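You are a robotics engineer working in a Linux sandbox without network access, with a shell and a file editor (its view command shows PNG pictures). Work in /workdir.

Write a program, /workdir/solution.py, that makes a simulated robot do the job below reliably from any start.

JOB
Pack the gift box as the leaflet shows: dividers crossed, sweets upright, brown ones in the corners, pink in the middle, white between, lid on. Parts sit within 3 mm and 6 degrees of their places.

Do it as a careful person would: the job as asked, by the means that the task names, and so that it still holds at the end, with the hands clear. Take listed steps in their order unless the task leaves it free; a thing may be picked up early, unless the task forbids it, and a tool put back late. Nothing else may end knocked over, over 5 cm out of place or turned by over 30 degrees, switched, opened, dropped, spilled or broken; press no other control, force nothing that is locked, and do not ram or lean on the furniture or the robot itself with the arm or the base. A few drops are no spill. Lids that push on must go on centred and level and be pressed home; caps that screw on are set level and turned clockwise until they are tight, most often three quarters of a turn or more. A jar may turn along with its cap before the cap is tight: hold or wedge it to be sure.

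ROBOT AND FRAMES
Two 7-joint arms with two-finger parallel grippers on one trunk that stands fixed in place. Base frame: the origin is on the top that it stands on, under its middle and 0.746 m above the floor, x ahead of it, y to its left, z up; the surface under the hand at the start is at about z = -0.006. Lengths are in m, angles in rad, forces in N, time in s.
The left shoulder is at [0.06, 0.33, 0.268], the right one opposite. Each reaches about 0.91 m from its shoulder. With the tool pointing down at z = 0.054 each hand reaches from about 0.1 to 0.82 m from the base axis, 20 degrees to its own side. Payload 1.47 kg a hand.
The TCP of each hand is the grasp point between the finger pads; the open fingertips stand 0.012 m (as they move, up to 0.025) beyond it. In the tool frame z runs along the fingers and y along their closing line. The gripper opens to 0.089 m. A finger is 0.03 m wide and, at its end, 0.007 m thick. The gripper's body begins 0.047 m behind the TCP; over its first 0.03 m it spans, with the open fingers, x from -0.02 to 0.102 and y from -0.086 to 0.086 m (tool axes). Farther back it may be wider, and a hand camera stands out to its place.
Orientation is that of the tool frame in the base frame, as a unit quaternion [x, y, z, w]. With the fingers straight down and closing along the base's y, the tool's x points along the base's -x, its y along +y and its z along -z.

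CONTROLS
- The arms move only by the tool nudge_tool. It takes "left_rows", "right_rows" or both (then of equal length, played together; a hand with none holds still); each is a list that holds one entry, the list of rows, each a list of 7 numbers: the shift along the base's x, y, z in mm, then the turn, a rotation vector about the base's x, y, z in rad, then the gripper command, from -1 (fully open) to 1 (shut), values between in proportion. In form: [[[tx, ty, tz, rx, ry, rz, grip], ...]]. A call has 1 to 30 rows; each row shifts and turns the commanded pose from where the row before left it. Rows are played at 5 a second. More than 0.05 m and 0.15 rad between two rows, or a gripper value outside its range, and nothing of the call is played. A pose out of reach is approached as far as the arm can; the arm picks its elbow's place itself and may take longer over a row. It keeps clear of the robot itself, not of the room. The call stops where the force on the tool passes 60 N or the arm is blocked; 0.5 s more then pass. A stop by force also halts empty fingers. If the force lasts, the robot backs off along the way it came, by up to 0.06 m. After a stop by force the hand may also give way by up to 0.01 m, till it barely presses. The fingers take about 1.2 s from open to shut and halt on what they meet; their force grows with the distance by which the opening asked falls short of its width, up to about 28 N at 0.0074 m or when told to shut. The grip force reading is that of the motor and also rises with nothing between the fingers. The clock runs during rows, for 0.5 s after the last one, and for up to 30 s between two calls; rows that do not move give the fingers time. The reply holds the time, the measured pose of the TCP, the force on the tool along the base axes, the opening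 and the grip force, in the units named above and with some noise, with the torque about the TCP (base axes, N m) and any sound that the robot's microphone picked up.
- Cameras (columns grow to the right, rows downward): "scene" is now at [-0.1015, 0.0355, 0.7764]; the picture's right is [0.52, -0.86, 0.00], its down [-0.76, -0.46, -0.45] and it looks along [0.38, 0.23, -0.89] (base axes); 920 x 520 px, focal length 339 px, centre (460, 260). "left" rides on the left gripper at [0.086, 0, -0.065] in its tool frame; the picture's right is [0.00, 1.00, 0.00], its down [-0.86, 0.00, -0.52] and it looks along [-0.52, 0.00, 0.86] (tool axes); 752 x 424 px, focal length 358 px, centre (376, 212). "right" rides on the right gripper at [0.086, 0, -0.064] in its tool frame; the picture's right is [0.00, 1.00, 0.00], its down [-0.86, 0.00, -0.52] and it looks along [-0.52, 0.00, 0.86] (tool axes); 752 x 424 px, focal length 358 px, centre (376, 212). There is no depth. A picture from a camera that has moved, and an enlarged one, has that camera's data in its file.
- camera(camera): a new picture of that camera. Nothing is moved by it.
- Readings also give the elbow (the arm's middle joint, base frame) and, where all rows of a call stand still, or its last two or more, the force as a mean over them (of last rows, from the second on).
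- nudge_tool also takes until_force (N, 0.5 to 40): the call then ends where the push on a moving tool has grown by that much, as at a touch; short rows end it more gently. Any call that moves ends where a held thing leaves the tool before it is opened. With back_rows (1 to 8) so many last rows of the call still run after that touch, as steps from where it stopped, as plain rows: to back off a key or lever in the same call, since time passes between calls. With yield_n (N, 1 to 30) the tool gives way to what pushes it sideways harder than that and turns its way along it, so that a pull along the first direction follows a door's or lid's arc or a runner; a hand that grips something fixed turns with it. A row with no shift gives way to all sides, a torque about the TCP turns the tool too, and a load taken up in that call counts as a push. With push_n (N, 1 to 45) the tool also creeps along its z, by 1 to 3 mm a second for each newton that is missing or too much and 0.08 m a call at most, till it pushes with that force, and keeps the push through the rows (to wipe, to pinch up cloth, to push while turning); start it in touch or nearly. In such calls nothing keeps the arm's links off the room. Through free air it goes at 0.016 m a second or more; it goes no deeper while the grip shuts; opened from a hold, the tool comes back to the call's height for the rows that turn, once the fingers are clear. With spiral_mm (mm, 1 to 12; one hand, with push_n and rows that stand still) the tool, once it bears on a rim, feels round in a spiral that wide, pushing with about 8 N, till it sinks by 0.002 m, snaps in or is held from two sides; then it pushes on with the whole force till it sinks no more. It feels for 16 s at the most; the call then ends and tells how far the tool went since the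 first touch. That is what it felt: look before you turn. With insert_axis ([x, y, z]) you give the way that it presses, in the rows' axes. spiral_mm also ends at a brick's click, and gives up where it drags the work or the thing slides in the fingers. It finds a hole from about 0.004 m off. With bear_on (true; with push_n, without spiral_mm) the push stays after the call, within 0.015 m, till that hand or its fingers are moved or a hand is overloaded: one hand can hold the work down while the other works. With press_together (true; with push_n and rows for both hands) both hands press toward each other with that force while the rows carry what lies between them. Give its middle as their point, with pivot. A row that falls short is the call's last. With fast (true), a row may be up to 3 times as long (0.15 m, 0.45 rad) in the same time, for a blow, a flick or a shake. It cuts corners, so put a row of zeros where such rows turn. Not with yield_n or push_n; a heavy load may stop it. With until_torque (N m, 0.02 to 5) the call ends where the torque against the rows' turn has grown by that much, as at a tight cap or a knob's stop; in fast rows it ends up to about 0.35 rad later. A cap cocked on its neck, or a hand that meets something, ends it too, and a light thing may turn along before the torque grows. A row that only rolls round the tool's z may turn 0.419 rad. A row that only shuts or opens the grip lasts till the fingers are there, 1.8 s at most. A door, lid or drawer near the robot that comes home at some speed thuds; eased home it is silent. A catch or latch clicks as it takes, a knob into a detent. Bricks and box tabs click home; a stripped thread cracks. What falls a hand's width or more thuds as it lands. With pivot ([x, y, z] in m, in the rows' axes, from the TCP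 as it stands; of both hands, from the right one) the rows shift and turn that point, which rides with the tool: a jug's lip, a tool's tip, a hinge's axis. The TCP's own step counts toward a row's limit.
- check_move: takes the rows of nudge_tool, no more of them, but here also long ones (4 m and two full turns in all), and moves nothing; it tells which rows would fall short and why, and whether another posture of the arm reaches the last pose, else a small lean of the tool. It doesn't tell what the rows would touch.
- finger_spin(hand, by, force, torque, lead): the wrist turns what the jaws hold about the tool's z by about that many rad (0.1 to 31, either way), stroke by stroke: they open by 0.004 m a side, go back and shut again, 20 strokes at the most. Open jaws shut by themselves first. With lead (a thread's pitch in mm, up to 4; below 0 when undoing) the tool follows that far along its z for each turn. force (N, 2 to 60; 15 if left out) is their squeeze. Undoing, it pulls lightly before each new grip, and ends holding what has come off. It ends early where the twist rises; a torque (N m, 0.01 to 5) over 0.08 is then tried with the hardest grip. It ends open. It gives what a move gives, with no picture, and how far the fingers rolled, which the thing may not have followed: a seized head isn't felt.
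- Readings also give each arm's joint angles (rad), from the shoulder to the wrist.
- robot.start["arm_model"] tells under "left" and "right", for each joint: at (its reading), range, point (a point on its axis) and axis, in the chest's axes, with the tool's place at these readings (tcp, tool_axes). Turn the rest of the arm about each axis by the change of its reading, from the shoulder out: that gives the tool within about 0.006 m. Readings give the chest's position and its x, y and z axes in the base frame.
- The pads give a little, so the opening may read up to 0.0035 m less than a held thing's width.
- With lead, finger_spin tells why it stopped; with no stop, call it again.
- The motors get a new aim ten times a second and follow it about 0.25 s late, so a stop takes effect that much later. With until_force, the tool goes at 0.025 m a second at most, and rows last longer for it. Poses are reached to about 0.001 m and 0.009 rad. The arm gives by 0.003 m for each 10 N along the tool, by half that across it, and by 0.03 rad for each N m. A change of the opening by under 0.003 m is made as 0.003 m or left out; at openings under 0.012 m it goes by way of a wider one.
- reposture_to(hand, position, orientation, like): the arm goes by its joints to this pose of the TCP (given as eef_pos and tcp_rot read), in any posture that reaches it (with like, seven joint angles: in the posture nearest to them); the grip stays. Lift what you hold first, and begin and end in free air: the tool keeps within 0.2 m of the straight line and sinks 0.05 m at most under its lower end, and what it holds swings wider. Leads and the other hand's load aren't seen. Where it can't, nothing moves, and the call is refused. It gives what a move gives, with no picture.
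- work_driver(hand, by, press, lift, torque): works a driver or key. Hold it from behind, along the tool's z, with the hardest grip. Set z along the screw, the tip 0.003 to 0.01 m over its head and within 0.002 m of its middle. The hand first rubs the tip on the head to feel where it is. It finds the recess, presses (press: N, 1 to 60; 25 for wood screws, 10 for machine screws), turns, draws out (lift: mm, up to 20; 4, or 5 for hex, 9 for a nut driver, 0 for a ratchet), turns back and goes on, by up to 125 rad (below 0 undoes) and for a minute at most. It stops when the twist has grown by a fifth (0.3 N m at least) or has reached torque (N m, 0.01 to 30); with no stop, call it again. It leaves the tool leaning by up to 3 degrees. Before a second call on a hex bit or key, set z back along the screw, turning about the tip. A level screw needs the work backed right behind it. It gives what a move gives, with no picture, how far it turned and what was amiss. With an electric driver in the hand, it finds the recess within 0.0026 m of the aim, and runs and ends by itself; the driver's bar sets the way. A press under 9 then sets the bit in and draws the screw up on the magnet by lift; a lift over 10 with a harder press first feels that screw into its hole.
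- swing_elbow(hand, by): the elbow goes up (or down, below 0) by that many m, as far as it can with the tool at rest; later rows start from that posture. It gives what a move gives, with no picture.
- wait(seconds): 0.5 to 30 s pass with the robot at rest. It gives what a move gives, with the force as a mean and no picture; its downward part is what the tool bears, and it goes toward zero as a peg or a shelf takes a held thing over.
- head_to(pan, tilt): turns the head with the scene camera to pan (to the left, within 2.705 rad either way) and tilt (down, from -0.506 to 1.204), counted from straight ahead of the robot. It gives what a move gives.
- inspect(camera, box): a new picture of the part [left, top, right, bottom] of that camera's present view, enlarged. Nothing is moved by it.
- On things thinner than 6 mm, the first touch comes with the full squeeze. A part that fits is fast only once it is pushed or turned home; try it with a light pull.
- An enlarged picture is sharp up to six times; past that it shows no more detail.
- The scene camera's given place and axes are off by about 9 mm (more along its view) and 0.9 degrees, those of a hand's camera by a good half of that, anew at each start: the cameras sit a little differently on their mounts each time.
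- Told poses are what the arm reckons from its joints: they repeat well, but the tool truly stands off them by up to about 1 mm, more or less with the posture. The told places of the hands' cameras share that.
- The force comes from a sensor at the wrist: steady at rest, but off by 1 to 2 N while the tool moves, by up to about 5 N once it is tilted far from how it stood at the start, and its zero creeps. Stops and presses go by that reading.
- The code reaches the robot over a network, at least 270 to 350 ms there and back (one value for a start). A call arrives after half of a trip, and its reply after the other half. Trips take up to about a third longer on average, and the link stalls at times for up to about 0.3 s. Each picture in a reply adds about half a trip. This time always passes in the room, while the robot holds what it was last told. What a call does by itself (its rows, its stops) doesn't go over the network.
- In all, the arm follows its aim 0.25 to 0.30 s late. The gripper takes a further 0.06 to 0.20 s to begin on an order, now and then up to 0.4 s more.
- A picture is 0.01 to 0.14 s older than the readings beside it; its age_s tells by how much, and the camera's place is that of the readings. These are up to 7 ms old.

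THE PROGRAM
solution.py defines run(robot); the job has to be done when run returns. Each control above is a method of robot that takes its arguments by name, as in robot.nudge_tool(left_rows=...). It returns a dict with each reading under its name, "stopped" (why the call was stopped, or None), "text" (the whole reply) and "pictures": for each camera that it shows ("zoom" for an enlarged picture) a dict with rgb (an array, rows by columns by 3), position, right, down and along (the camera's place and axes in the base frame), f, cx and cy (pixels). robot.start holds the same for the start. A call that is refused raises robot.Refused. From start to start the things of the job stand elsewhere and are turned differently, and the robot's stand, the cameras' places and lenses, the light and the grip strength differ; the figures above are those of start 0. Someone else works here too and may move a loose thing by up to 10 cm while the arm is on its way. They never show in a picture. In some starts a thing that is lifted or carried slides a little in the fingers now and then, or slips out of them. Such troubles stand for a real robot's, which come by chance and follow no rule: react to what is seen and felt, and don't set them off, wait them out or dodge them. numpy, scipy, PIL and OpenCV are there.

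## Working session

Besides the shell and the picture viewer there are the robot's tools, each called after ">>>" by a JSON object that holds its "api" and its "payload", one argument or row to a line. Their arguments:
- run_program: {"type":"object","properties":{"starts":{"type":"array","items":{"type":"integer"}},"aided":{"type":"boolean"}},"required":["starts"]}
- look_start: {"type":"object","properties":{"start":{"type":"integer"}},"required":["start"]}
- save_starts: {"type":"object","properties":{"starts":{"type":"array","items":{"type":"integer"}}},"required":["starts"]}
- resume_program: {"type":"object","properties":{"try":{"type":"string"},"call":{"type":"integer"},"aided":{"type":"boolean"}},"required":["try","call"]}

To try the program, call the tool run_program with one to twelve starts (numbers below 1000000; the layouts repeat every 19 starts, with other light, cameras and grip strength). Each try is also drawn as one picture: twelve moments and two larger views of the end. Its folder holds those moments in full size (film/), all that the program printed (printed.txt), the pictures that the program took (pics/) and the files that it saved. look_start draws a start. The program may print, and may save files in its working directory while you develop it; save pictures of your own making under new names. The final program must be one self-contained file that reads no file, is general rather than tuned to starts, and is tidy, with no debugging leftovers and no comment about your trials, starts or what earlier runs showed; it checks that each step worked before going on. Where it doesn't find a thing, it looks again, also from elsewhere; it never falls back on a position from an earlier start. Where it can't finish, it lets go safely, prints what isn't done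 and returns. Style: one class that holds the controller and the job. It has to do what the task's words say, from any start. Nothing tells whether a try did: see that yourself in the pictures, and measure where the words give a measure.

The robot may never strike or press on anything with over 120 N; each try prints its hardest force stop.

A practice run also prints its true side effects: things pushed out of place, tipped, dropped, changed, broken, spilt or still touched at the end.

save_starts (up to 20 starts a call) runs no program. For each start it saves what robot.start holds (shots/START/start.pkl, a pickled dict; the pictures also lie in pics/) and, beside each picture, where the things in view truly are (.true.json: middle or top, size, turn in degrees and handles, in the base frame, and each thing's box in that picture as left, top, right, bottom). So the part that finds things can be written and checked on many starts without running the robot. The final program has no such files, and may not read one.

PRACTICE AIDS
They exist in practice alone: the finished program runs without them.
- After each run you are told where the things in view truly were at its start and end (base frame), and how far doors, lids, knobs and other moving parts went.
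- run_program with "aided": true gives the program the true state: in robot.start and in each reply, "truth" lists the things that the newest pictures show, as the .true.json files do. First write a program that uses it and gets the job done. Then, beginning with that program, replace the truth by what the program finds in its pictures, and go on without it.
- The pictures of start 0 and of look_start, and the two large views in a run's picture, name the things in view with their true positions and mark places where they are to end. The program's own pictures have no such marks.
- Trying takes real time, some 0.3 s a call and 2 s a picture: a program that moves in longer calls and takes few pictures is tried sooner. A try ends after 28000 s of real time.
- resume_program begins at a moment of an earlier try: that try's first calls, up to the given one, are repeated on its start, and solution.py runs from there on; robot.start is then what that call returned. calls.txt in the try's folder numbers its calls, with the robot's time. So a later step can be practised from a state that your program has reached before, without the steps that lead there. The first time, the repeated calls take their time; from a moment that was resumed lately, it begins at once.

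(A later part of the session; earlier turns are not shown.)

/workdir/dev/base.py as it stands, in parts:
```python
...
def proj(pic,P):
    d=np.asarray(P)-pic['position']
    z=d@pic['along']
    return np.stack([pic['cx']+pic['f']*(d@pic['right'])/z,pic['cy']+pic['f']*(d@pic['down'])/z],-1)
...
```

>>> {"api": "run_program", "payload": {
  "starts": [0,1,2,3,5,7,9,11,13,14,18,29],
  "aided": true
}}

```text
start 0: the program ran to its end; ended at 87 s after 45 calls; force stops 0; side effects: none; picture: runs/007_start0/film.png
truly, at the start (base frame, m): gift box middle [0.38, 0.161, 0.014], turned -93.0 degrees; gold divider middle [0.285, 0.313, 0.011], turned -55.0 degrees; gold divider middle [0.322, 0.339, 0.011], turned -55.0 degrees; gold divider middle [0.359, 0.365, 0.011], turned -55.0 degrees; gold divider middle [0.395, 0.391, 0.011], turned -55.0 degrees; chocolate sweet middle [0.15, -0.044, 0.014], turned 161.0 degrees; chocolate sweet middle [0.167, -0.105, 0.014], turned -152.0 degrees; chocolate sweet middle [0.185, -0.167, 0.014], turned -105.0 degrees; chocolate sweet middle [0.211, -0.026, 0.014], turned -58.0 degrees; coconut sweet middle [0.229, -0.088, 0.014], turned -11.0 degrees; coconut sweet middle [0.246, -0.15, 0.014], turned 36.0 degrees; coconut sweet middle [0.273, -0.009, 0.014], turned 83.0 degrees; coconut sweet middle [0.29, -0.071, 0.014], turned 130.0 degrees; strawberry sweet middle [0.308, -0.132, 0.014], turned 177.0 degrees; gift box lid middle [0.291, 0.576, 0.015], turned 93.0 degrees; leaflet middle [0.602, 0.008, 0.127], turned -83.0 degrees
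truly, at the end (base frame, m): gift box middle [0.329, 0.156, 0.014], turned -93.0 degrees; gold divider middle [0.285, 0.313, 0.011], turned -55.0 degrees; gold divider middle [0.322, 0.339, 0.011], turned -55.0 degrees; gold divider middle [0.359, 0.365, 0.011], turned -55.0 degrees; gold divider middle [0.395, 0.391, 0.011], turned -55.0 degrees; chocolate sweet middle [0.15, -0.044, 0.014], turned 161.0 degrees; chocolate sweet middle [0.167, -0.105, 0.014], turned -152.0 degrees; chocolate sweet middle [0.185, -0.167, 0.014], turned -105.0 degrees; chocolate sweet middle [0.211, -0.026, 0.014], turned -58.0 degrees; coconut sweet middle [0.229, -0.088, 0.014], turned -11.0 degrees; coconut sweet middle [0.246, -0.15, 0.014], turned 36.0 degrees; coconut sweet middle [0.273, -0.009, 0.014], turned 83.0 degrees; coconut sweet middle [0.29, -0.071, 0.014], turned 130.0 degrees; strawberry sweet middle [0.308, -0.132, 0.014], turned 177.0 degrees; gift box lid middle [0.291, 0.576, 0.015], turned 93.0 degrees; spiked wheel middle [0.32, -0.868, 0.001], turned -22.0 degrees
park left [-0.134, -0.791, -0.881, 2.471, -0.604, 1.299, -1.799] 9.6
park right [-0.497, -0.586, -0.616, 2.498, -0.353, 1.164, -2.028] 16.1
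park right [-0.548, -0.567, -0.576, 2.499, -0.325, 1.15, -2.056] 56.8
park left [-0.201, -0.744, -0.838, 2.478, -0.55, 1.265, -1.847] 87.2

start 1: the program crashed; ended at 15 s after 8 calls; force stops 0; side effects: none; picture: runs/007_start1/film.png
truly, at the start (base frame, m): 
truly, at the end (base frame, m): 
park left [-0.457, -0.602, -0.648, 2.496, -0.382, 1.176, -2.005] 6.1
park right [-0.031, -0.888, -0.935, 2.459, -0.691, 1.37, -1.716] 11.9
Traceback (most recent call last):
  File "solution.py", line 46, in run
    t=get('gift box')[0]; bc=np.array(t['centre']); z=t['foot_top_z'][0]; by=np.radians((t['yaw']+45)%90-45)
      ~~~~~~~~~~~~~~~^^^
IndexError: list index out of range

start 2: the program ran to its end; ended at 80 s after 40 calls; force stops 0; side effects: none; picture: runs/007_start2/film.png
truly, at the start (base frame, m): gift box middle [0.273, 0.125, 0.015], turned -86.0 degrees; gold divider middle [0.183, 0.309, 0.012], turned -78.0 degrees; gold divider middle [0.227, 0.318, 0.012], turned -78.0 degrees; gold divider middle [0.271, 0.328, 0.012], turned -78.0 degrees; gold divider middle [0.315, 0.338, 0.012], turned -78.0 degrees; chocolate sweet middle [0.229, -0.139, 0.015], turned -176.0 degrees; chocolate sweet middle [0.269, -0.189, 0.015], turned -129.0 degrees; chocolate sweet middle [0.31, -0.238, 0.015], turned -82.0 degrees; chocolate sweet middle [0.278, -0.099, 0.015], turned -35.0 degrees; coconut sweet middle [0.319, -0.148, 0.015], turned 12.0 degrees; coconut sweet middle [0.359, -0.198, 0.015], turned 59.0 degrees; coconut sweet middle [0.328, -0.058, 0.015], turned 106.0 degrees; coconut sweet middle [0.368, -0.108, 0.015], turned 153.0 degrees; strawberry sweet middle [0.409, -0.157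, 0.015], turned -160.0 degrees; gift box lid middle [0.114, 0.485, 0.016], turned -2.0 degrees; steel sweet tray middle [0.319, -0.148, -0.001], turned -51.0 degrees
truly, at the end (base frame, m): gift box middle [0.275, 0.124, 0.015], turned -86.0 degrees; gold divider middle [0.183, 0.309, 0.012], turned -78.0 degrees; gold divider middle [0.227, 0.318, 0.012], turned -78.0 degrees; gold divider middle [0.271, 0.328, 0.012], turned -78.0 degrees; gold divider middle [0.315, 0.338, 0.012], turned -78.0 degrees; chocolate sweet middle [0.229, -0.139, 0.015], turned -176.0 degrees; chocolate sweet middle [0.269, -0.189, 0.015], turned -129.0 degrees; chocolate sweet middle [0.31, -0.238, 0.015], turned -82.0 degrees; chocolate sweet middle [0.278, -0.099, 0.015], turned -35.0 degrees; coconut sweet middle [0.319, -0.148, 0.015], turned 12.0 degrees; coconut sweet middle [0.359, -0.198, 0.015], turned 59.0 degrees; coconut sweet middle [0.328, -0.058, 0.015], turned 106.0 degrees; coconut sweet middle [0.368, -0.108, 0.015], turned 153.0 degrees; strawberry sweet middle [0.409, -0.157, 0.015], turned -160.0 degrees; gift box lid middle [0.114, 0.485, 0.016], turned -2.0 degrees; spiked wheel middle [0.356, -0.876, 0.002], turned -16.0 degrees
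park left [-0.07, -0.857, -0.915, 2.466, -0.66, 1.344, -1.745] 5.5
park right [-0.037, -0.88, -0.934, 2.459, -0.686, 1.368, -1.723] 11.3
park right [-0.019, -0.901, -0.944, 2.457, -0.702, 1.381, -1.712] 51.9
park left [-0.117, -0.812, -0.894, 2.47, -0.623, 1.311, -1.787] 79.5

start 3: the program crashed; ended at 15 s after 8 calls; force stops 0; side effects: none; picture: runs/007_start3/film.png
truly, at the start (base frame, m): 
truly, at the end (base frame, m): 
park left [-0.243, -0.716, -0.81, 2.482, -0.527, 1.244, -1.869] 5.9
park right [0.208, -1.164, -1.005, 2.423, -0.887, 1.6, -1.527] 11.5
Traceback (most recent call last):
  File "solution.py", line 46, in run
    t=get('gift box')[0]; bc=np.array(t['centre']); z=t['foot_top_z'][0]; by=np.radians((t['yaw']+45)%90-45)
      ~~~~~~~~~~~~~~~^^^
IndexError: list index out of range

start 5: the program ran to its end; ended at 76 s after 41 calls; force stops 0; side effects: none; picture: runs/007_start5/film.png
truly, at the start (base frame, m): gift box middle [0.308, 0.05, 0.019], turned -94.0 degrees; gold divider middle [0.34, 0.218, 0.016], turned -70.0 degrees; gold divider middle [0.382, 0.233, 0.016], turned -70.0 degrees; gold divider middle [0.424, 0.249, 0.016], turned -70.0 degrees; gold divider middle [0.466, 0.264, 0.016], turned -70.0 degrees; chocolate sweet middle [0.199, -0.195, 0.019], turned 159.0 degrees; chocolate sweet middle [0.215, -0.257, 0.019], turned -154.0 degrees; chocolate sweet middle [0.23, -0.319, 0.019], turned -107.0 degrees; chocolate sweet middle [0.261, -0.179, 0.019], turned -60.0 degrees; coconut sweet middle [0.277, -0.241, 0.019], turned -13.0 degrees; coconut sweet middle [0.292, -0.303, 0.019], turned 34.0 degrees; coconut sweet middle [0.323, -0.164, 0.019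], turned 81.0 degrees; coconut sweet middle [0.339, -0.226, 0.019], turned 128.0 degrees; strawberry sweet middle [0.354, -0.288, 0.019], turned 175.0 degrees; gift box lid middle [0.463, 0.485, 0.02], turned -20.0 degrees; leaflet middle [0.578, -0.094, 0.132], turned -89.0 degrees
truly, at the end (base frame, m): gift box middle [0.309, 0.05, 0.019], turned -94.0 degrees; gold divider middle [0.34, 0.218, 0.016], turned -70.0 degrees; gold divider middle [0.382, 0.233, 0.016], turned -70.0 degrees; gold divider middle [0.424, 0.249, 0.016], turned -70.0 degrees; gold divider middle [0.466, 0.264, 0.016], turned -70.0 degrees; chocolate sweet middle [0.199, -0.195, 0.019], turned 159.0 degrees; chocolate sweet middle [0.215, -0.257, 0.019], turned -154.0 degrees; chocolate sweet middle [0.23, -0.319, 0.019], turned -107.0 degrees; chocolate sweet middle [0.261, -0.179, 0.019], turned -60.0 degrees; coconut sweet middle [0.277, -0.241, 0.019], turned -13.0 degrees; coconut sweet middle [0.292, -0.303, 0.019], turned 34.0 degrees; coconut sweet middle [0.323, -0.164, 0.019], turned 81.0 degrees; coconut sweet middle [0.339, -0.226, 0.019], turned 128.0 degrees; strawberry sweet middle [0.354, -0.288, 0.019], turned 175.0 degrees; gift box lid middle [0.463, 0.485, 0.02], turned -20.0 degrees; spiked wheel middle [0.196, -0.952, 0.006], turned -27.0 degrees
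park left [-0.421, -0.616, -0.681, 2.492, -0.4, 1.185, -1.993] 6.2
park right [0.016, -0.949, -0.956, 2.459, -0.738, 1.41, -1.674] 11.4
park right [0.047, -0.981, -0.967, 2.454, -0.763, 1.438, -1.649] 46.6
park left [-0.541, -0.567, -0.583, 2.499, -0.328, 1.152, -2.049] 76.2

start 7: the program ran to its end; ended at 76 s after 41 calls; force stops 0; side effects: none; picture: runs/007_start7/film.png
truly, at the start (base frame, m): gift box middle [0.276, 0.042, 0.015], turned -93.0 degrees; gold divider middle [0.129, 0.207, 0.012], turned -87.0 degrees; gold divider middle [0.174, 0.21, 0.012], turned -87.0 degrees; gold divider middle [0.219, 0.213, 0.012], turned -87.0 degrees; gold divider middle [0.264, 0.215, 0.012], turned -87.0 degrees; chocolate sweet middle [0.291, -0.117, 0.015], turned 135.0 degrees; chocolate sweet middle [0.281, -0.18, 0.015], turned -178.0 degrees; chocolate sweet middle [0.27, -0.243, 0.015], turned -131.0 degrees; chocolate sweet middle [0.355, -0.128, 0.015], turned -84.0 degrees; coconut sweet middle [0.344, -0.191, 0.015], turned -37.0 degrees; coconut sweet middle [0.333, -0.254, 0.015], turned 10.0 degrees; coconut sweet middle [0.418, -0.138, 0.015], turned 57.0 degrees; coconut sweet middle [0.407, -0.202, 0.015], turned 104.0 degrees; strawberry sweet middle [0.396, -0.265, 0.015], turned 151.0 degrees; gift box lid middle [0.308, 0.442, 0.016], turned 39.0 degrees; leaflet middle [0.578, 0.069, 0.128], turned -83.0 degrees
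truly, at the end (base frame, m): gift box middle [0.276, 0.042, 0.015], turned -93.0 degrees; gold divider middle [0.129, 0.207, 0.012], turned -87.0 degrees; gold divider middle [0.174, 0.21, 0.012], turned -87.0 degrees; gold divider middle [0.219, 0.213, 0.012], turned -87.0 degrees; gold divider middle [0.264, 0.215, 0.012], turned -87.0 degrees; chocolate sweet middle [0.291, -0.117, 0.015], turned 135.0 degrees; chocolate sweet middle [0.281, -0.18, 0.015], turned -178.0 degrees; chocolate sweet middle [0.27, -0.243, 0.015], turned -131.0 degrees; chocolate sweet middle [0.355, -0.128, 0.015], turned -84.0 degrees; coconut sweet middle [0.344, -0.191, 0.015], turned -37.0 degrees; coconut sweet middle [0.333, -0.254, 0.015], turned 10.0 degrees; coconut sweet middle [0.418, -0.138, 0.015], turned 57.0 degrees; coconut sweet middle [0.407, -0.202, 0.015], turned 104.0 degrees; strawberry sweet middle [0.396, -0.265, 0.015], turned 151.0 degrees; gift box lid middle [0.308, 0.442, 0.016], turned 39.0 degrees; spiked wheel middle [0.382, -0.932, 0.002], turned -16.0 degrees
park left [-0.244, -0.717, -0.812, 2.485, -0.527, 1.243, -1.871] 6.0
park right [0.213, -1.183, -1.005, 2.424, -0.897, 1.614, -1.511] 11.5
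park right [0.236, -1.208, -1.009, 2.419, -0.915, 1.635, -1.499] 47.1
park left [-0.314, -0.668, -0.757, 2.487, -0.471, 1.218, -1.92] 75.8

start 9: the program crashed; ended at 15 s after 8 calls; force stops 0; side effects: none; picture: runs/007_start9/film.png
truly, at the start (base frame, m): 
truly, at the end (base frame, m): 
park left [-0.405, -0.628, -0.689, 2.498, -0.415, 1.185, -1.972] 6.3
park right [0.143, -1.094, -0.997, 2.436, -0.84, 1.532, -1.576] 12.2
Traceback (most recent call last):
  File "solution.py", line 46, in run
    t=get('gift box')[0]; bc=np.array(t['centre']); z=t['foot_top_z'][0]; by=np.radians((t['yaw']+45)%90-45)
      ~~~~~~~~~~~~~~~^^^
IndexError: list index out of range

start 11: the program ran to its end; ended at 80 s after 41 calls; force stops 0; side effects: none; picture: runs/007_start11/film.png
truly, at the start (base frame, m): gift box middle [0.401, 0.03, 0.012], turned -92.0 degrees; gold divider middle [0.28, 0.204, 0.009], turned -85.0 degrees; gold divider middle [0.325, 0.208, 0.009], turned -85.0 degrees; gold divider middle [0.369, 0.212, 0.009], turned -85.0 degrees; gold divider middle [0.414, 0.216, 0.009], turned -85.0 degrees; chocolate sweet middle [0.203, -0.156, 0.011], turned 157.0 degrees; chocolate sweet middle [0.216, -0.218, 0.011], turned -156.0 degrees; chocolate sweet middle [0.23, -0.281, 0.011], turned -109.0 degrees; chocolate sweet middle [0.265, -0.142, 0.011], turned -62.0 degrees; coconut sweet middle [0.279, -0.205, 0.011], turned -15.0 degrees; coconut sweet middle [0.292, -0.267, 0.011], turned 32.0 degrees; coconut sweet middle [0.328, -0.129, 0.011], turned 79.0 degrees; coconut sweet middle [0.341, -0.191, 0.011], turned 126.0 degrees; strawberry sweet middle [0.355, -0.254,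 0.011], turned 173.0 degrees; gift box lid middle [0.428, 0.399, 0.012], turned 169.0 degrees; steel sweet tray middle [0.279, -0.205, -0.004], turned -78.0 degrees
truly, at the end (base frame, m): gift box middle [0.402, 0.03, 0.012], turned -92.0 degrees; gold divider middle [0.28, 0.204, 0.009], turned -85.0 degrees; gold divider middle [0.325, 0.208, 0.009], turned -85.0 degrees; gold divider middle [0.369, 0.212, 0.009], turned -85.0 degrees; gold divider middle [0.414, 0.216, 0.009], turned -85.0 degrees; chocolate sweet middle [0.203, -0.156, 0.011], turned 157.0 degrees; chocolate sweet middle [0.216, -0.218, 0.011], turned -156.0 degrees; chocolate sweet middle [0.23, -0.281, 0.011], turned -109.0 degrees; chocolate sweet middle [0.265, -0.142, 0.011], turned -62.0 degrees; coconut sweet middle [0.279, -0.205, 0.011], turned -15.0 degrees; coconut sweet middle [0.292, -0.267, 0.011], turned 32.0 degrees; coconut sweet middle [0.328, -0.129, 0.011], turned 79.0 degrees; coconut sweet middle [0.341, -0.191, 0.011], turned 126.0 degrees; strawberry sweet middle [0.355, -0.254, 0.011], turned 173.0 degrees; gift box lid middle [0.428, 0.399, 0.012], turned 169.0 degrees; sugar rose middle [0.177, 1.005, 0.021], turned 123.0 degrees
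park left [-0.3, -0.677, -0.771, 2.484, -0.48, 1.223, -1.915] 6.0
park right [-0.014, -0.908, -0.944, 2.459, -0.707, 1.384, -1.703] 11.7
park right [0.077, -1.002, -0.983, 2.443, -0.78, 1.459, -1.634] 48.6
park left [-0.274, -0.698, -0.792, 2.487, -0.503, 1.232, -1.902] 79.4

start 13: the program crashed; ended at 20 s after 9 calls; force stops 0; side effects: none; picture: runs/007_start13/film.png
truly, at the start (base frame, m): 
truly, at the end (base frame, m): 
park left [-0.548, -0.572, -0.571, 2.501, -0.328, 1.157, -2.047] 7.1
park right [-0.23, -0.721, -0.82, 2.482, -0.532, 1.248, -1.868] 16.8
Traceback (most recent call last):
  File "solution.py", line 46, in run
    t=get('gift box')[0]; bc=np.array(t['centre']); z=t['foot_top_z'][0]; by=np.radians((t['yaw']+45)%90-45)
      ~~~~~~~~~~~~~~~^^^
IndexError: list index out of range

start 14: the program crashed; ended at 19 s after 9 calls; force stops 0; side effects: none; picture: runs/007_start14/film.png
truly, at the start (base frame, m): 
truly, at the end (base frame, m): 
park left [-0.55, -0.571, -0.572, 2.505, -0.326, 1.152, -2.049] 7.0
park right [-0.26, -0.703, -0.799, 2.485, -0.511, 1.237, -1.885] 16.4
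Traceback (most recent call last):
  File "solution.py", line 46, in run
    t=get('gift box')[0]; bc=np.array(t['centre']); z=t['foot_top_z'][0]; by=np.radians((t['yaw']+45)%90-45)
      ~~~~~~~~~~~~~~~^^^
IndexError: list index out of range

start 18: the program crashed; ended at 15 s after 8 calls; force stops 0; side effects: none; picture: runs/007_start18/film.png
truly, at the start (base frame, m): 
truly, at the end (base frame, m): 
park left [-0.525, -0.579, -0.592, 2.501, -0.337, 1.159, -2.04] 6.5
park right [0.002, -0.927, -0.953, 2.456, -0.719, 1.396, -1.691] 12.2
Traceback (most recent call last):
  File "solution.py", line 46, in run
    t=get('gift box')[0]; bc=np.array(t['centre']); z=t['foot_top_z'][0]; by=np.radians((t['yaw']+45)%90-45)
      ~~~~~~~~~~~~~~~^^^
IndexError: list index out of range

start 29: the program ran to its end; ended at 84 s after 42 calls; force stops 0; side effects: none; picture: runs/007_start29/film.png
truly, at the start (base frame, m): gift box middle [0.35, 0.005, 0.014], turned -83.0 degrees; gold divider middle [0.127, 0.187, 0.011], turned -90.0 degrees; gold divider middle [0.172, 0.187, 0.011], turned -90.0 degrees; gold divider middle [0.217, 0.187, 0.011], turned -90.0 degrees; gold divider middle [0.262, 0.186, 0.011], turned -90.0 degrees; chocolate sweet middle [0.269, -0.158, 0.013], turned 125.0 degrees; chocolate sweet middle [0.248, -0.218, 0.013], turned 172.0 degrees; chocolate sweet middle [0.227, -0.278, 0.013], turned -141.0 degrees; chocolate sweet middle [0.33, -0.179, 0.013], turned -94.0 degrees; coconut sweet middle [0.308, -0.239, 0.013], turned -47.0 degrees; coconut sweet middle [0.287, -0.3, 0.013], turned 0.0 degrees; coconut sweet middle [0.39, -0.2, 0.013], turned 47.0 degrees; coconut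 sweet middle [0.369, -0.261, 0.013], turned 94.0 degrees; strawberry sweet middle [0.347, -0.321, 0.013], turned 141.0 degrees; gift box lid middle [0.261, 0.41, 0.014], turned -179.0 degrees; leaflet middle [0.584, -0.036, 0.126], turned -92.0 degrees
truly, at the end (base frame, m): gift box middle [0.351, 0.005, 0.014], turned -83.0 degrees; gold divider middle [0.127, 0.187, 0.011], turned -90.0 degrees; gold divider middle [0.172, 0.187, 0.011], turned -90.0 degrees; gold divider middle [0.217, 0.187, 0.011], turned -90.0 degrees; gold divider middle [0.262, 0.186, 0.011], turned -90.0 degrees; chocolate sweet middle [0.269, -0.158, 0.013], turned 125.0 degrees; chocolate sweet middle [0.248, -0.218, 0.013], turned 172.0 degrees; chocolate sweet middle [0.227, -0.278, 0.013], turned -141.0 degrees; chocolate sweet middle [0.33, -0.179, 0.013], turned -94.0 degrees; coconut sweet middle [0.308, -0.239, 0.013], turned -47.0 degrees; coconut sweet middle [0.287, -0.3, 0.013], turned 0.0 degrees; coconut sweet middle [0.39, -0.2, 0.013], turned 47.0 degrees; coconut sweet middle [0.369, -0.261, 0.013], turned 94.0 degrees; strawberry sweet middle [0.347, -0.321, 0.013], turned 141.0 degrees; gift box lid middle [0.261, 0.41, 0.014], turned -179.0 degrees; sugar rose middle [0.233, 0.999, 0.023], turned 117.0 degrees
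park left [-0.525, -0.578, -0.59, 2.498, -0.337, 1.164, -2.037] 7.3
park right [-0.279, -0.691, -0.785, 2.487, -0.497, 1.229, -1.897] 17.3
park right [-0.312, -0.679, -0.761, 2.492, -0.48, 1.216, -1.918] 53.6
park left [-0.511, -0.576, -0.607, 2.492, -0.34, 1.164, -2.04] 84.2
```

```bash
cd /workdir
cat > dev/vision.py <<'EOF'
"""Packs the gift box: crossed dividers, nine sweets by colour, then the lid.

A thing's pose is [x, y, z, yaw, pitch, roll] in the base frame. Things are found by
matching templates in top views and measured by fitting their outlines to edges.
"""
from types import SimpleNamespace

import cv2
import numpy as np
from scipy.ndimage import gaussian_filter1d
from scipy.optimize import least_squares
from scipy.spatial.transform import Rotation

MM = 0.001
QUARTER = np.pi / 2

# The box and the lid are measured from the middle of their foot.
BOX_OUTER, BOX_INNER, BOX_TOP, BOX_FLOOR = 75 * MM, 71.7 * MM, 39.5 * MM, 4 * MM
CELL = 48 * MM
LID_HALF, LID_TOP, RIBBON_HALF, BOW_WIDTH = 79 * MM, 20.5 * MM, 9 * MM, 37.6 * MM
# A divider is measured from its middle, a sweet from the middle of its ball.
DIVIDER_HALF = np.array([71, 1, 11]) * MM
DIVIDER_IN_RACK = 17 * MM
BALL, CUP_RIM, CUP_FOOT = 15 * MM, 16.2 * MM, 12 * MM
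RIM_BELOW, FOOT_BELOW = 1 * MM, 16 * MM
TRAY_FLOOR = 4.3 * MM


# ---------------------------------------------------------------- geometry

def turned(yaw, pitch=0.0, roll=0.0):
    return Rotation.from_euler("ZYX", [yaw, pitch, roll]).as_matrix()


def placed(pose, points):
    """Points of a thing's own frame in the base frame."""
    return pose[:3] + np.asarray(points) @ turned(*pose[3:]).T


def within(pose, points):
    """Points of the base frame in a thing's own frame."""
    return (np.asarray(points) - pose[:3]) @ turned(*pose[3:])


def wrapped(angle, period=2 * np.pi):
    return (angle + period / 2) % period - period / 2


def unit(vectors):
    return vectors / (np.linalg.norm(vectors, axis=-1, keepdims=True) + 1e-12)


def apart(a, b):
    return float(np.hypot(a[0] - b[0], a[1] - b[1]))


def project(view, points, lens=None):
    """Pixels of points. A lens holds the camera's shift, turn and focal length error."""
    lens = view.lens if lens is None else lens
    local = ((points - view.origin) @ view.axes - lens[:3]) @ cv2.Rodrigues(lens[3:6])[0]
    depth = np.maximum(local[..., 2:], 1e-3)
    return local[..., :2] / depth * view.focal * (1 + lens[6]) + view.centre


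def eye(view):
    return view.origin + view.axes @ view.lens[:3]


def in_frame(view, pixels, margin=0):
    size = np.array(view.rgb.shape[1::-1])
    return ((pixels >= margin) & (pixels <= size - 1 - margin)).all(axis=-1)


# ---------------------------------------------------------------- colours

def make_view(picture, lens):
    """A picture with its camera, balanced so that the bright greys come out as 1."""
    rgb = np.asarray(picture["rgb"], np.float32)
    some = rgb[::4, ::4].reshape(-1, 3) + 1
    some = some[some.sum(1) >= np.percentile(some.sum(1), 40)]
    some = some[some.min(1) >= np.median(some.min(1))]
    axes = np.array([picture["right"], picture["down"], picture["along"]], float).T
    return SimpleNamespace(
        rgb=rgb / np.median(some, axis=0), lens=lens, focal=picture["f"],
        origin=np.array(picture["position"], float),
        axes=Rotation.from_matrix(axes).as_matrix(),
        centre=np.array([picture["cx"], picture["cy"]]) - 0.5)


def sample(image, pixels):
    pixels = pixels.astype(np.float32)
    return cv2.remap(image, pixels[..., 0], pixels[..., 1], cv2.INTER_LINEAR,
                     borderMode=cv2.BORDER_REPLICATE)


def ramp(value, zero, one):
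    return np.clip((value - zero) / (one - zero), 0, 1)


def lightness(rgb):
    return (rgb[..., 0] + rgb[..., 1]) / 2


def yellowness(rgb):
    return 1.5 * rgb[..., 1] - rgb[..., 2] - 0.5 * rgb[..., 0]


def navy(rgb):
    light = lightness(rgb)
    return ramp((rgb[..., 2] - light) / (rgb[..., 2] + 0.05), 0.08, 0.25) * ramp(light, 0.75, 0.55)


def gold(rgb):
    return ramp(yellowness(rgb) / (rgb[..., 1] + 0.08), 0.2, 0.36)


def pink(rgb):
    red = (rgb[..., 0] - rgb[..., 1]) / (rgb[..., 0] + 0.3)
    return ramp(red, 0.17, 0.27) * ramp(rgb[..., 2] / (rgb[..., 1] + 0.01), 0.85, 1.0)


# ---------------------------------------------------------------- outlines
# An outline holds, for each sample: the point, the way along the edge and the way out.

def edge(start, end, outward, count):
    start, end = np.asarray(start, float), np.asarray(end, float)
    points = np.linspace(start, end, count)
    return np.stack(np.broadcast_arrays(points, unit(end - start), np.asarray(outward, float)), 1)


def seen_edge(start, end, body, viewer, count):
    """An edge whose way out leads, as the viewer sees it, away from the point `body`."""
    start, end = np.asarray(start, float), np.asarray(end, float)
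    across = unit(np.cross(end - start, start - viewer))
    return edge(start, end, across * np.sign(across @ (start - body)), count)


def on_four_sides(side_outline, viewer):
    turns = [turned(k * QUARTER) for k in range(4)]
    return np.concatenate([part @ turn.T for turn in turns for part in side_outline(viewer @ turn)])


def box_outline(viewer):
    def line(half, z, way):
        return edge([half, -0.93 * half, z], [half, 0.93 * half, z], [way, 0, 0], 28)

    def side(viewer):
        return [line(BOX_OUTER, 0.8 * MM if viewer[0] > BOX_OUTER else BOX_TOP, 1),
                line(BOX_INNER, BOX_TOP if viewer[0] > BOX_INNER else BOX_FLOOR, -1)]
    return on_four_sides(side, viewer)


def lid_outline(viewer):
    def side(viewer):
        z = 0.5 * MM if viewer[0] > LID_HALF else LID_TOP
        for way in (-1, 1):
            yield edge([LID_HALF, way * 13 * MM, z], [LID_HALF, way * 75 * MM, z], [1, 0, 0], 14)
            yield edge([30 * MM, way * RIBBON_HALF, LID_TOP], [75 * MM, way * RIBBON_HALF, LID_TOP],
                       [0, -way, 0], 8)
    return on_four_sides(side, viewer)


def divider_outline(viewer):
    """The edges between a face that looks at the viewer and one that looks away."""
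    parts = []
    for along, count in ((0, 30), (1, 3), (2, 6)):
        first, second = [axis for axis in range(3) if axis != along]
        for a, b in ((-1, -1), (-1, 1), (1, -1), (1, 1)):
            if (a * viewer[first] > DIVIDER_HALF[first]) != (b * viewer[second] > DIVIDER_HALF[second]):
                ends = np.zeros((2, 3))
                ends[:, first], ends[:, second] = a, b
                ends[:, along] = np.array([-1, 1]) * (1 - 2.2 / count)
                parts.append(seen_edge(*(ends * DIVIDER_HALF), np.zeros(3), viewer, count))
    return np.concatenate(parts)


def sweet_outline(viewer):
    """The hull of the ball and its paper cup."""
    sight = unit(viewer)
    first = unit(np.cross(sight, [0.31, 0.95, 0.02]))
    angles = np.linspace(0, 2 * np.pi, 48, endpoint=False)[:, None]
    outward = np.cos(angles) * first + np.sin(angles) * np.cross(sight, first)
    grazing = unit(outward + sight * BALL / np.linalg.norm(viewer))
    level = unit(grazing * [1, 1, 0])
    options = np.array([BALL * grazing, CUP_RIM * level - [0, 0, RIM_BELOW],
                        CUP_FOOT * level - [0, 0, FOOT_BELOW]])
    points = options[(options * grazing).sum(2).argmax(0), np.arange(len(angles))]
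    return np.stack([points, np.cross(sight, outward), outward], 1)


def finger_outline(opening):
    """The fingertips, from the middle of their ends, with the camera toward -x."""
    parts = []
    for way in (-1, 1):
        pad, back = way * opening / 2, way * (opening / 2 + 7 * MM)
        parts += [
            edge([-15.5 * MM, pad + way * 3.3 * MM, 0.4 * MM], [-15.5 * MM, back - way * 1.3 * MM, 0.4 * MM],
                 [-1, 0, 0], 8),
            edge([-15.5 * MM, back, 2.5 * MM], [-15.5 * MM, back, 10 * MM], [0, way, 0], 10),
            edge([-11 * MM, pad, 1 * MM], [11 * MM, pad, 1 * MM], [0, -way, 0], 10)]
    return np.concatenate(parts)


# A contrast rates how much each place along a line across the outline looks like its edge.

def navy_contrast(slope, inner):
    return lightness(slope) * ramp(navy(inner), 0.0, 0.4)


def gold_contrast(slope, inner):
    return -2.5 * yellowness(slope) * ramp(gold(inner), 0.0, 0.3)


def black_contrast(slope, inner):
    return lightness(slope) * ramp(lightness(inner), 0.55, 0.35)


def any_contrast(slope, inner):
    return np.linalg.norm(slope, axis=-1) * 0.6


BOX = SimpleNamespace(outline=box_outline, contrast=navy_contrast)
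LID = SimpleNamespace(outline=lid_outline, contrast=navy_contrast)
DIVIDER = SimpleNamespace(outline=divider_outline, contrast=gold_contrast)
SWEET = SimpleNamespace(outline=sweet_outline, contrast=any_contrast)


# ---------------------------------------------------------------- fitting

def match(view, model, pose, reach):
    """Finds the edges of the picture that lie within `reach` of a thing's outline."""
    local = model.outline(within(pose, eye(view)))
    pixels, ahead, beyond = (project(view, placed(pose, local[:, 0] + step * MM))
                             for step in (0, local[:, 1], local[:, 2]))
    along = unit(ahead - pixels)
    normal = along[:, ::-1] * [-1, 1]
    normal *= np.sign(((beyond - pixels) * normal).sum(1))[:, None]
    scale = view.focal / np.linalg.norm(pose[:3] - eye(view))
    span = max(2.0, reach * scale)
    steps = np.arange(-np.ceil(span) - 3, np.ceil(span) + 3.1, 0.5)
    lines = pixels[:, None] + steps[:, None] * normal[:, None]
    profile = np.mean([sample(view.rgb, lines + k * along[:, None]) for k in (-1.5, -0.5, 0.5, 1.5)], 0)
    slope = gaussian_filter1d(profile, 1.8, axis=1, order=1) * 2
    inner = np.roll(gaussian_filter1d(profile, 1.5, axis=1), 4, axis=1)
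    strength = model.contrast(slope, inner)
    peaks = (strength >= np.roll(strength, 1, 1)) & (strength > np.roll(strength, -1, 1))
    nearness = (abs(steps) <= span) * (1 - 0.5 * (steps / span) ** 2)
    rated = strength * peaks * nearness * in_frame(view, lines, 2)
    best = rated.argmax(1).clip(1, len(steps) - 2)
    before, top, after = (strength[np.arange(len(best)), best + k] for k in (-1, 0, 1))
    offset = steps[best] + 0.25 * (before - after) / np.minimum(before - 2 * top + after, -1e-9)
    found = rated.max(1) > 0.015
    return SimpleNamespace(
        view=view, points=local[found, 0], normal=normal[found], offset=offset[found], span=span,
        pixels=(pixels + offset[:, None] * normal)[found], scale=scale,
        shown=int(in_frame(view, pixels, 2).sum()), total=len(local))


def misses(edges, pose, lens=None):
    """How far the matched edges lie from the outline, in units of their usual scatter."""
    pixels = project(edges.view, placed(pose, edges.points), lens)
    return ((pixels - edges.pixels) * edges.normal).sum(1) / (edges.span / 4)


def solve(residuals, guess, prior, spread):
    """Robust least squares, drawn toward the prior. A spread of zero holds a value fixed."""
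    free = spread > 0

    def full(steps):
        values = prior.copy()
        values[free] += steps * spread[free]
        return values

    def terms(steps):
        errors = residuals(full(steps))
        return np.r_[np.sign(errors) * np.sqrt(np.log1p(errors ** 2)), steps]
    start = (guess - prior)[free] / spread[free]
    return full(least_squares(terms, start, max_nfev=12, ftol=1e-4).x)


def fit(views, model, prior, spread, reach=6 * MM):
    """The pose that fits the views best, and the share of the outline that bears it out."""
    prior, spread = np.array(prior, float), np.array(spread, float)
    pose = prior
    for share in (1, 0.6, 0.3, 0.15, 0.1):
        matches = [match(view, model, pose, max(reach * share, 1.2 * MM)) for view in views]
        pose = solve(lambda p: np.concatenate([misses(m, p) for m in matches]), pose, prior, spread)
    return pose, min(support(view, model, pose) for view in views)


def support(view, model, pose):
    edges = match(view, model, pose, 1.2 * MM)
    close = abs(edges.offset) < max(1.0, 0.8 * MM * edges.scale)
    return close.sum() / max(edges.shown, 0.6 * edges.total)


# ---------------------------------------------------------------- searching

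def top_view(view, area, z, step):
    """The picture laid onto the level plane at height z, and where it covers that."""
    xs, ys = (np.arange(area[k] - area[2], area[k] + area[2], step) for k in (0, 1))
    points = np.stack(np.broadcast_arrays(xs[:, None], ys[None, :], z), -1)
    pixels = project(view, points)
    blur = 0.4 * step * view.focal / np.linalg.norm(eye(view) - [area[0], area[1], z])
    rgb = sample(cv2.GaussianBlur(view.rgb, (0, 0), max(blur, 0.5)), pixels)
    return SimpleNamespace(rgb=rgb, covered=in_frame(view, pixels), points=points)


def summits(score, count, radius, least):
    """Indices of the highest places of a map that lie at least `radius` cells apart."""
    score = score.astype(np.float32)
    for _ in range(count):
        row, column = np.unravel_index(score.argmax(), score.shape)
        if score[row, column] < least:
            return
        yield row, column
        cv2.circle(score, (int(column), int(row)), int(radius), -1.0, -1)


def scan(view, area, z, colour, template, yaws, count, step=2 * MM):
    """Poses where a template, given as weighted regions, best matches a colour's map."""
    top = top_view(view, area, z, step)
    image = (colour(top.rgb) * top.covered).astype(np.float32)
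    ticks = np.arange(-round(0.13 / step), round(0.13 / step) + 1) * step
    scores = []
    for yaw in yaws:
        x = np.cos(yaw) * ticks[:, None] + np.sin(yaw) * ticks[None, :]
        y = np.cos(yaw) * ticks[None, :] - np.sin(yaw) * ticks[:, None]
        kernel = sum(weight * region / region.sum() for weight, region in template(abs(x) / MM, abs(y) / MM))
        scores.append(cv2.filter2D(image, -1, kernel.astype(np.float32), borderType=cv2.BORDER_CONSTANT))
    best = np.argmax(scores, axis=0)
    return [np.r_[top.points[at], yaws[best[at]], 0, 0]
            for at in summits(np.max(scores, axis=0), count, 0.028 / step, 0.15)]


def box_template(x, y):
    ring = np.maximum(x, y)
    return ((1, (ring > 70) & (ring < 75)), (-0.6, (ring > 77) & (ring < 86)), (-0.8, ring < 50))


def lid_template(x, y):
    ring, cross = np.maximum(x, y), np.minimum(x, y)
    return ((1, (ring < 78) & (cross > 11)), (-0.5, (ring > 81) & (ring < 91)), (-0.7, (ring < 78) & (cross < 8)))


def divider_template(x, y):
    return ((1, (x < 70) & (y < 1.5)), (-0.8, (x < 70) & (y > 5) & (y < 9)), (-0.4, (x > 74) & (x < 88) & (y < 4)))


LEVEL = [0.02, 0.02, 0.008, 0.2, 0, 0]


def find_square(view, area, table, model):
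    """The pose of the box or the lid in the area (x, y, half width), or None."""
    template, height = (box_template, BOX_TOP) if model is BOX else (lid_template, LID_TOP)
    yaws = np.arange(0, QUARTER, np.radians(5))
    for guess in scan(view, area, table + height, navy, template, yaws, 3):
        guess[2] = table
        pose, _ = fit([view], model, guess, LEVEL, 10 * MM)
        pose, share = fit([view], model, pose, LEVEL, 3 * MM)
        if share > 0.45:
            return pose
    return None


def find_dividers(view, area, z, spread=LEVEL):
    """The poses of the dividers that stand in the area with their middle at about z."""
    found = []
    yaws = np.arange(0, np.pi, np.radians(2))
    for guess in scan(view, area, z + 8 * MM, gold, divider_template, yaws, 10, 1.5 * MM):
        guess[2] = z
        pose, _ = fit([view], DIVIDER, guess, spread, 8 * MM)
        pose, share = fit([view], DIVIDER, np.r_[pose[:2], z, pose[3:]], spread, 5 * MM)
        found.append((share, pose))
    kept = []
    for share, pose in sorted(found, key=lambda item: -item[0]):
        if share > 0.5 and all(abs(within(other, pose[:3])[1]) > 0.012 or apart(other, pose) > 0.12
                               or abs(wrapped(other[3] - pose[3], np.pi)) > 0.5 for other in kept):
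            kept.append(pose)
    return kept


def notch_depth(view, pose):
    """How plainly a divider's top edge is broken where the slots belong."""
    def colours(xs):
        points = [[[way * x * MM, 0, DIVIDER_HALF[2] - down * MM] for x in xs for down in (0, 0.5, 1)]
                  for way in (-1, 1)]
        return np.log(sample(view.rgb, project(view, placed(pose, points))).mean(1) + 0.05)
    plain = colours((16, 18, 30, 32))
    return max(np.linalg.norm(colours((x - 0.7, x, x + 0.7)) - plain, axis=1).mean() for x in (22.5, 24, 25.5))


def sweet_kind(view, pose):
    """'pink', 'white' or 'brown' by the colour of the ball's cap, or None."""
    cap = unit(unit(within(pose, eye(view))) + [0, 0, 0.6])
    grid = np.mgrid[-1:1:5j, -1:1:5j, -1:1:5j].reshape(3, -1).T
    rgb = sample(view.rgb, project(view, placed(pose, BALL * unit(cap + 0.4 * grid)))[None])[0]
    plain = (1 - gold(rgb)) * (1 - navy(rgb)) * (1 - pink(rgb))
    shares = {"pink": pink(rgb).mean(),
              "white": (plain * (lightness(rgb) > 0.5)).mean(),
              "brown": (plain * (lightness(rgb) < 0.5) * (rgb[:, 0] > 1.08 * rgb[:, 1])).mean()}
    kind = max(shares, key=shares.get)
    return kind if shares[kind] > 0.5 else None


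def find_sweets(view, area, z, count=14):
    """(kind, pose, support) of the upright sweets in the area with their middle at about z."""
    step = 1.5 * MM
    top = top_view(view, area, z, step)
    image = cv2.GaussianBlur(np.log(top.rgb + 0.15), (0, 0), 0.7)
    slopes = np.gradient(image, axis=(0, 1))
    score = np.zeros(image.shape[:2], np.float32)
    angles = np.linspace(0, 2 * np.pi, 20, endpoint=False)
    for cos, sin in zip(np.cos(angles), np.sin(angles)):
        across = np.linalg.norm(cos * slopes[0] + sin * slopes[1], axis=2)
        along = np.linalg.norm(cos * slopes[1] - sin * slopes[0], axis=2)
        rim = ramp(across - 1.5 * along, 0.02, 0.15) * top.covered
        score += np.max([np.roll(rim, (-round(r * cos), -round(r * sin)), (0, 1))
                         for r in np.array([14.5, 16, 17.5, 19]) * MM / step], axis=0) / len(angles)
    found = []
    for at in summits(score, count, 0.025 / step, 0.5):
        pose, share = fit([view], SWEET, np.r_[top.points[at], 0, 0, 0], [0.01, 0.01, 0.002, 0, 0, 0], 4 * MM)
        kind = sweet_kind(view, pose)
        if kind and share > 0.5:
            found.append(SimpleNamespace(kind=kind, pose=pose, share=share))
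    return sorted(found, key=lambda sweet: -sweet.share)
EOF
cat > dev/tv.py <<'EOF'
import pickle,glob,time,sys
from vision import *
np.set_printoptions(precision=1,suppress=True,linewidth=200)
LOGS=sorted(glob.glob('runs/00[67]_*/log.pkl'))
def overlay(view,items,name=None,gain=150):
    im=np.ascontiguousarray((view.rgb*gain).clip(0,255).astype(np.uint8))
    for model,pose in items:
        L=model.outline(within(pose,eye(view)))
        for u in project(view,placed(pose,L[:,0])): cv2.circle(im,tuple(int(x) for x in np.round(u.clip(-9e3,9e3))),1,(255,0,0),-1)
        for u in match(view,model,pose,.0012).pixels: cv2.circle(im,tuple(int(x) for x in np.round(u)),1,(0,255,0),-1)
    if name: cv2.imwrite(name,im[...,::-1])
    return im
def err(pose,T,name,per):
    t=min((t for t in T if t['name'].endswith(name)),key=lambda t:apart(t['centre'],pose))
    z=t['foot_top_z'][0]+{'box':0,'lid':0,'divider':.011,'sweet':.016}[name]
    return np.r_[(pose[:3]-[*t['centre'][:2],z])*1000,np.degrees(wrapped(pose[3]-np.radians(t['yaw']),per))]
if __name__=='__main__':
  for f in LOGS:
    log=pickle.load(open(f,'rb')); print(f)
    for tag,r in log:
        if tag not in sys.argv[1:]: continue
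        v=make_view(list(r['pictures'].values())[0],np.zeros(7)); T=log[0][1]['truth']
        t=time.time()
        b=find_square(v,(.3,.1,.5),-.005,BOX); l=find_square(v,(.3,.35,.4),-.005,LID)
        print(' ',tag,'box',None if b is None else (err(b,T,'box',QUARTER),round(support(v,BOX,b),2)),'lid',None if l is None else (err(l,T,'lid',QUARTER),round(support(v,LID,l),2)))
        D=find_dividers(v,(.3,.25,.3),.012); print('   div',[(err(d,T,'divider',np.pi).round().tolist(),float(round(support(v,DIVIDER,d),2)),round(float(notch_depth(v,d)),2)) for d in sorted(D,key=lambda d:d[0])])
        S=find_sweets(v,(.3,-.15,.3),.015); print('   sw',[(s.kind[0],int(np.linalg.norm(err(s.pose,T,'sweet',1)[:2])),round(float(s.share),2)) for s in S],round(time.time()-t,1))
EOF
python dev/tv.py scenezoom
```

```text
runs/006_start16/log.pkl
  scenezoom box (array([10.9,  2.8, -3.1,  1. ]), np.float64(0.84)) lid None
   div []
   sw [('b', 13, 1.0), ('b', 13, 0.94), ('w', 14, 0.94), ('b', 12, 0.83)] 1.8
  scenezoom box (array([11.7,  2.9, -3.9,  0.9]), np.float64(0.58)) lid None
   div []
   sw [('b', 14, 1.0), ('p', 15, 1.0), ('b', 13, 0.96), ('b', 12, 0.94), ('b', 13, 0.92), ('w', 13, 0.92), ('w', 13, 0.9), ('w', 13, 0.88), ('w', 14, 0.88)] 1.6
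runs/007_start0/log.pkl
  scenezoom box (array([  7.6,   6.5, -17.1,  -0.5]), np.float64(0.64)) lid (array([  8.7,   8. , -11.1,  -0. ]), np.float64(0.74))
   div [([-18.0, 32.0, -2.0, -1.0], 0.59, 0.12), ([21.0, -26.0, -1.0, -1.0], 0.59, 0.17)]
   sw [('b', 6, 1.0), ('b', 5, 1.0), ('b', 6, 0.94), ('w', 7, 0.88), ('w', 7, 0.85), ('w', 5, 0.79), ('p', 8, 0.76)] 1.7
  scenezoom box None lid None
   div []
   sw [('b', 5, 0.98), ('b', 8, 0.96), ('b', 6, 0.94), ('b', 7, 0.9), ('w', 7, 0.88), ('w', 8, 0.85), ('w', 7, 0.77), ('p', 7, 0.75), ('w', 5, 0.71)] 1.8
runs/007_start11/log.pkl
  scenezoom box (array([ 8.8, -9.3,  5.1, -0.1]), np.float64(0.72)) lid (array([15.5, -2.7, -9.2,  0.5]), np.float64(0.82))
   div [([9.0, -8.0, -1.0, 1.0], 0.88, 0.98), ([10.0, -8.0, -1.0, 1.0], 0.86, 1.22), ([11.0, -8.0, -1.0, 1.0], 0.86, 0.05), ([12.0, -7.0, -1.0, 1.0], 0.86, 0.04)]
   sw [] 1.6
  scenezoom box (array([ 8.7, -9.3,  5.2, -0.1]), np.float64(0.71)) lid None
   div []
   sw [('b', 16, 1.0), ('b', 15, 1.0), ('b', 16, 1.0), ('b', 14, 0.98), ('p', 17, 0.85), ('w', 16, 0.77), ('w', 17, 0.71), ('w', 16, 0.62)] 1.4
runs/007_start2/log.pkl
  scenezoom box (array([ 13.7, -10.1,  -1.3,  -0.6]), np.float64(0.77)) lid None
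   div [([23.0, -42.0, -3.0, 0.0], 0.6, 0.08), ([23.0, -36.0, -4.0, 0.0], 0.6, 0.07)]
   sw [('b', 15, 1.02), ('w', 17, 0.76), ('w', 16, 0.67)] 1.5
  scenezoom box (array([ 13.3, -10.1,  -0.4,  -0.6]), np.float64(0.74)) lid None
   div []
   sw [('b', 14, 1.0), ('b', 15, 1.0), ('b', 15, 1.0), ('b', 16, 1.0), ('p', 17, 0.98), ('w', 17, 0.79), ('w', 17, 0.79), ('w', 16, 0.75), ('w', 16, 0.6)] 1.5
runs/007_start29/log.pkl
  scenezoom box (array([1. , 6.1, 3.3, 0.9]), np.float64(0.88)) lid (array([-1.5,  8.8, -2.3,  0.7]), np.float64(0.55))
   div [([-2.0, 5.0, 5.0, 0.0], 0.88, 0.73), ([-1.0, 5.0, 2.0, 0.0], 0.9, 1.01), ([0.0, 6.0, -0.0, 0.0], 0.87, 0.02), ([1.0, 7.0, -1.0, 0.0], 0.87, 0.03)]
   sw [] 1.7
  scenezoom box (array([1. , 6.1, 3.4, 0.9]), np.float64(0.87)) lid None
   div []
   sw [('b', 6, 1.0), ('b', 7, 1.0), ('p', 8, 1.0), ('b', 6, 1.0), ('b', 6, 0.98), ('w', 7, 0.98), ('w', 7, 0.94), ('w', 7, 0.9), ('w', 7, 0.9)] 1.7
runs/007_start5/log.pkl
  scenezoom box (array([ 4.9, -7.3, -5.8, -0.2]), np.float64(0.85)) lid (array([ 13.1,  -4.3, -13.5,  -0.1]), np.float64(0.9))
   div [([9.0, -6.0, -12.0, -0.0], 0.67, 0.74), ([9.0, -6.0, -12.0, -0.0], 0.78, 0.68), ([9.0, -7.0, -11.0, -0.0], 0.78, 0.02), ([10.0, -7.0, -11.0, -0.0], 0.79, 0.06)]
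   sw [] 1.7
  scenezoom box (array([ 4.9, -7.3, -5.8, -0.2]), np.float64(0.88)) lid None
   div []
   sw [('b', 7, 1.0), ('b', 8, 1.0), ('b', 8, 1.0), ('b', 8, 1.0), ('p', 9, 0.98), ('w', 9, 0.94), ('w', 8, 0.83), ('w', 9, 0.79), ('w', 8, 0.77)] 1.5
runs/007_start7/log.pkl
  scenezoom box (array([-12.5,   4.3,   4.7,   0.4]), np.float64(0.78)) lid (array([-16. ,   6.3,   3.6,   0.9]), np.float64(0.87))
   div [([-14.0, 4.0, 5.0, 1.0], 0.88, 1.11), ([-13.0, 4.0, 4.0, 1.0], 0.88, 1.36), ([-13.0, 5.0, 3.0, 1.0], 0.87, 0.07), ([-13.0, 6.0, 3.0, 1.0], 0.88, 0.05)]
   sw [('b', 7, 1.0), ('b', 8, 1.0)] 1.6
  scenezoom box (array([-12.3,   4.3,   4.3,   0.5]), np.float64(0.77)) lid None
   div []
   sw [('b', 5, 1.0), ('b', 7, 1.0), ('b', 7, 1.0), ('b', 7, 1.0), ('p', 5, 0.92), ('w', 7, 0.75)] 1.6
```

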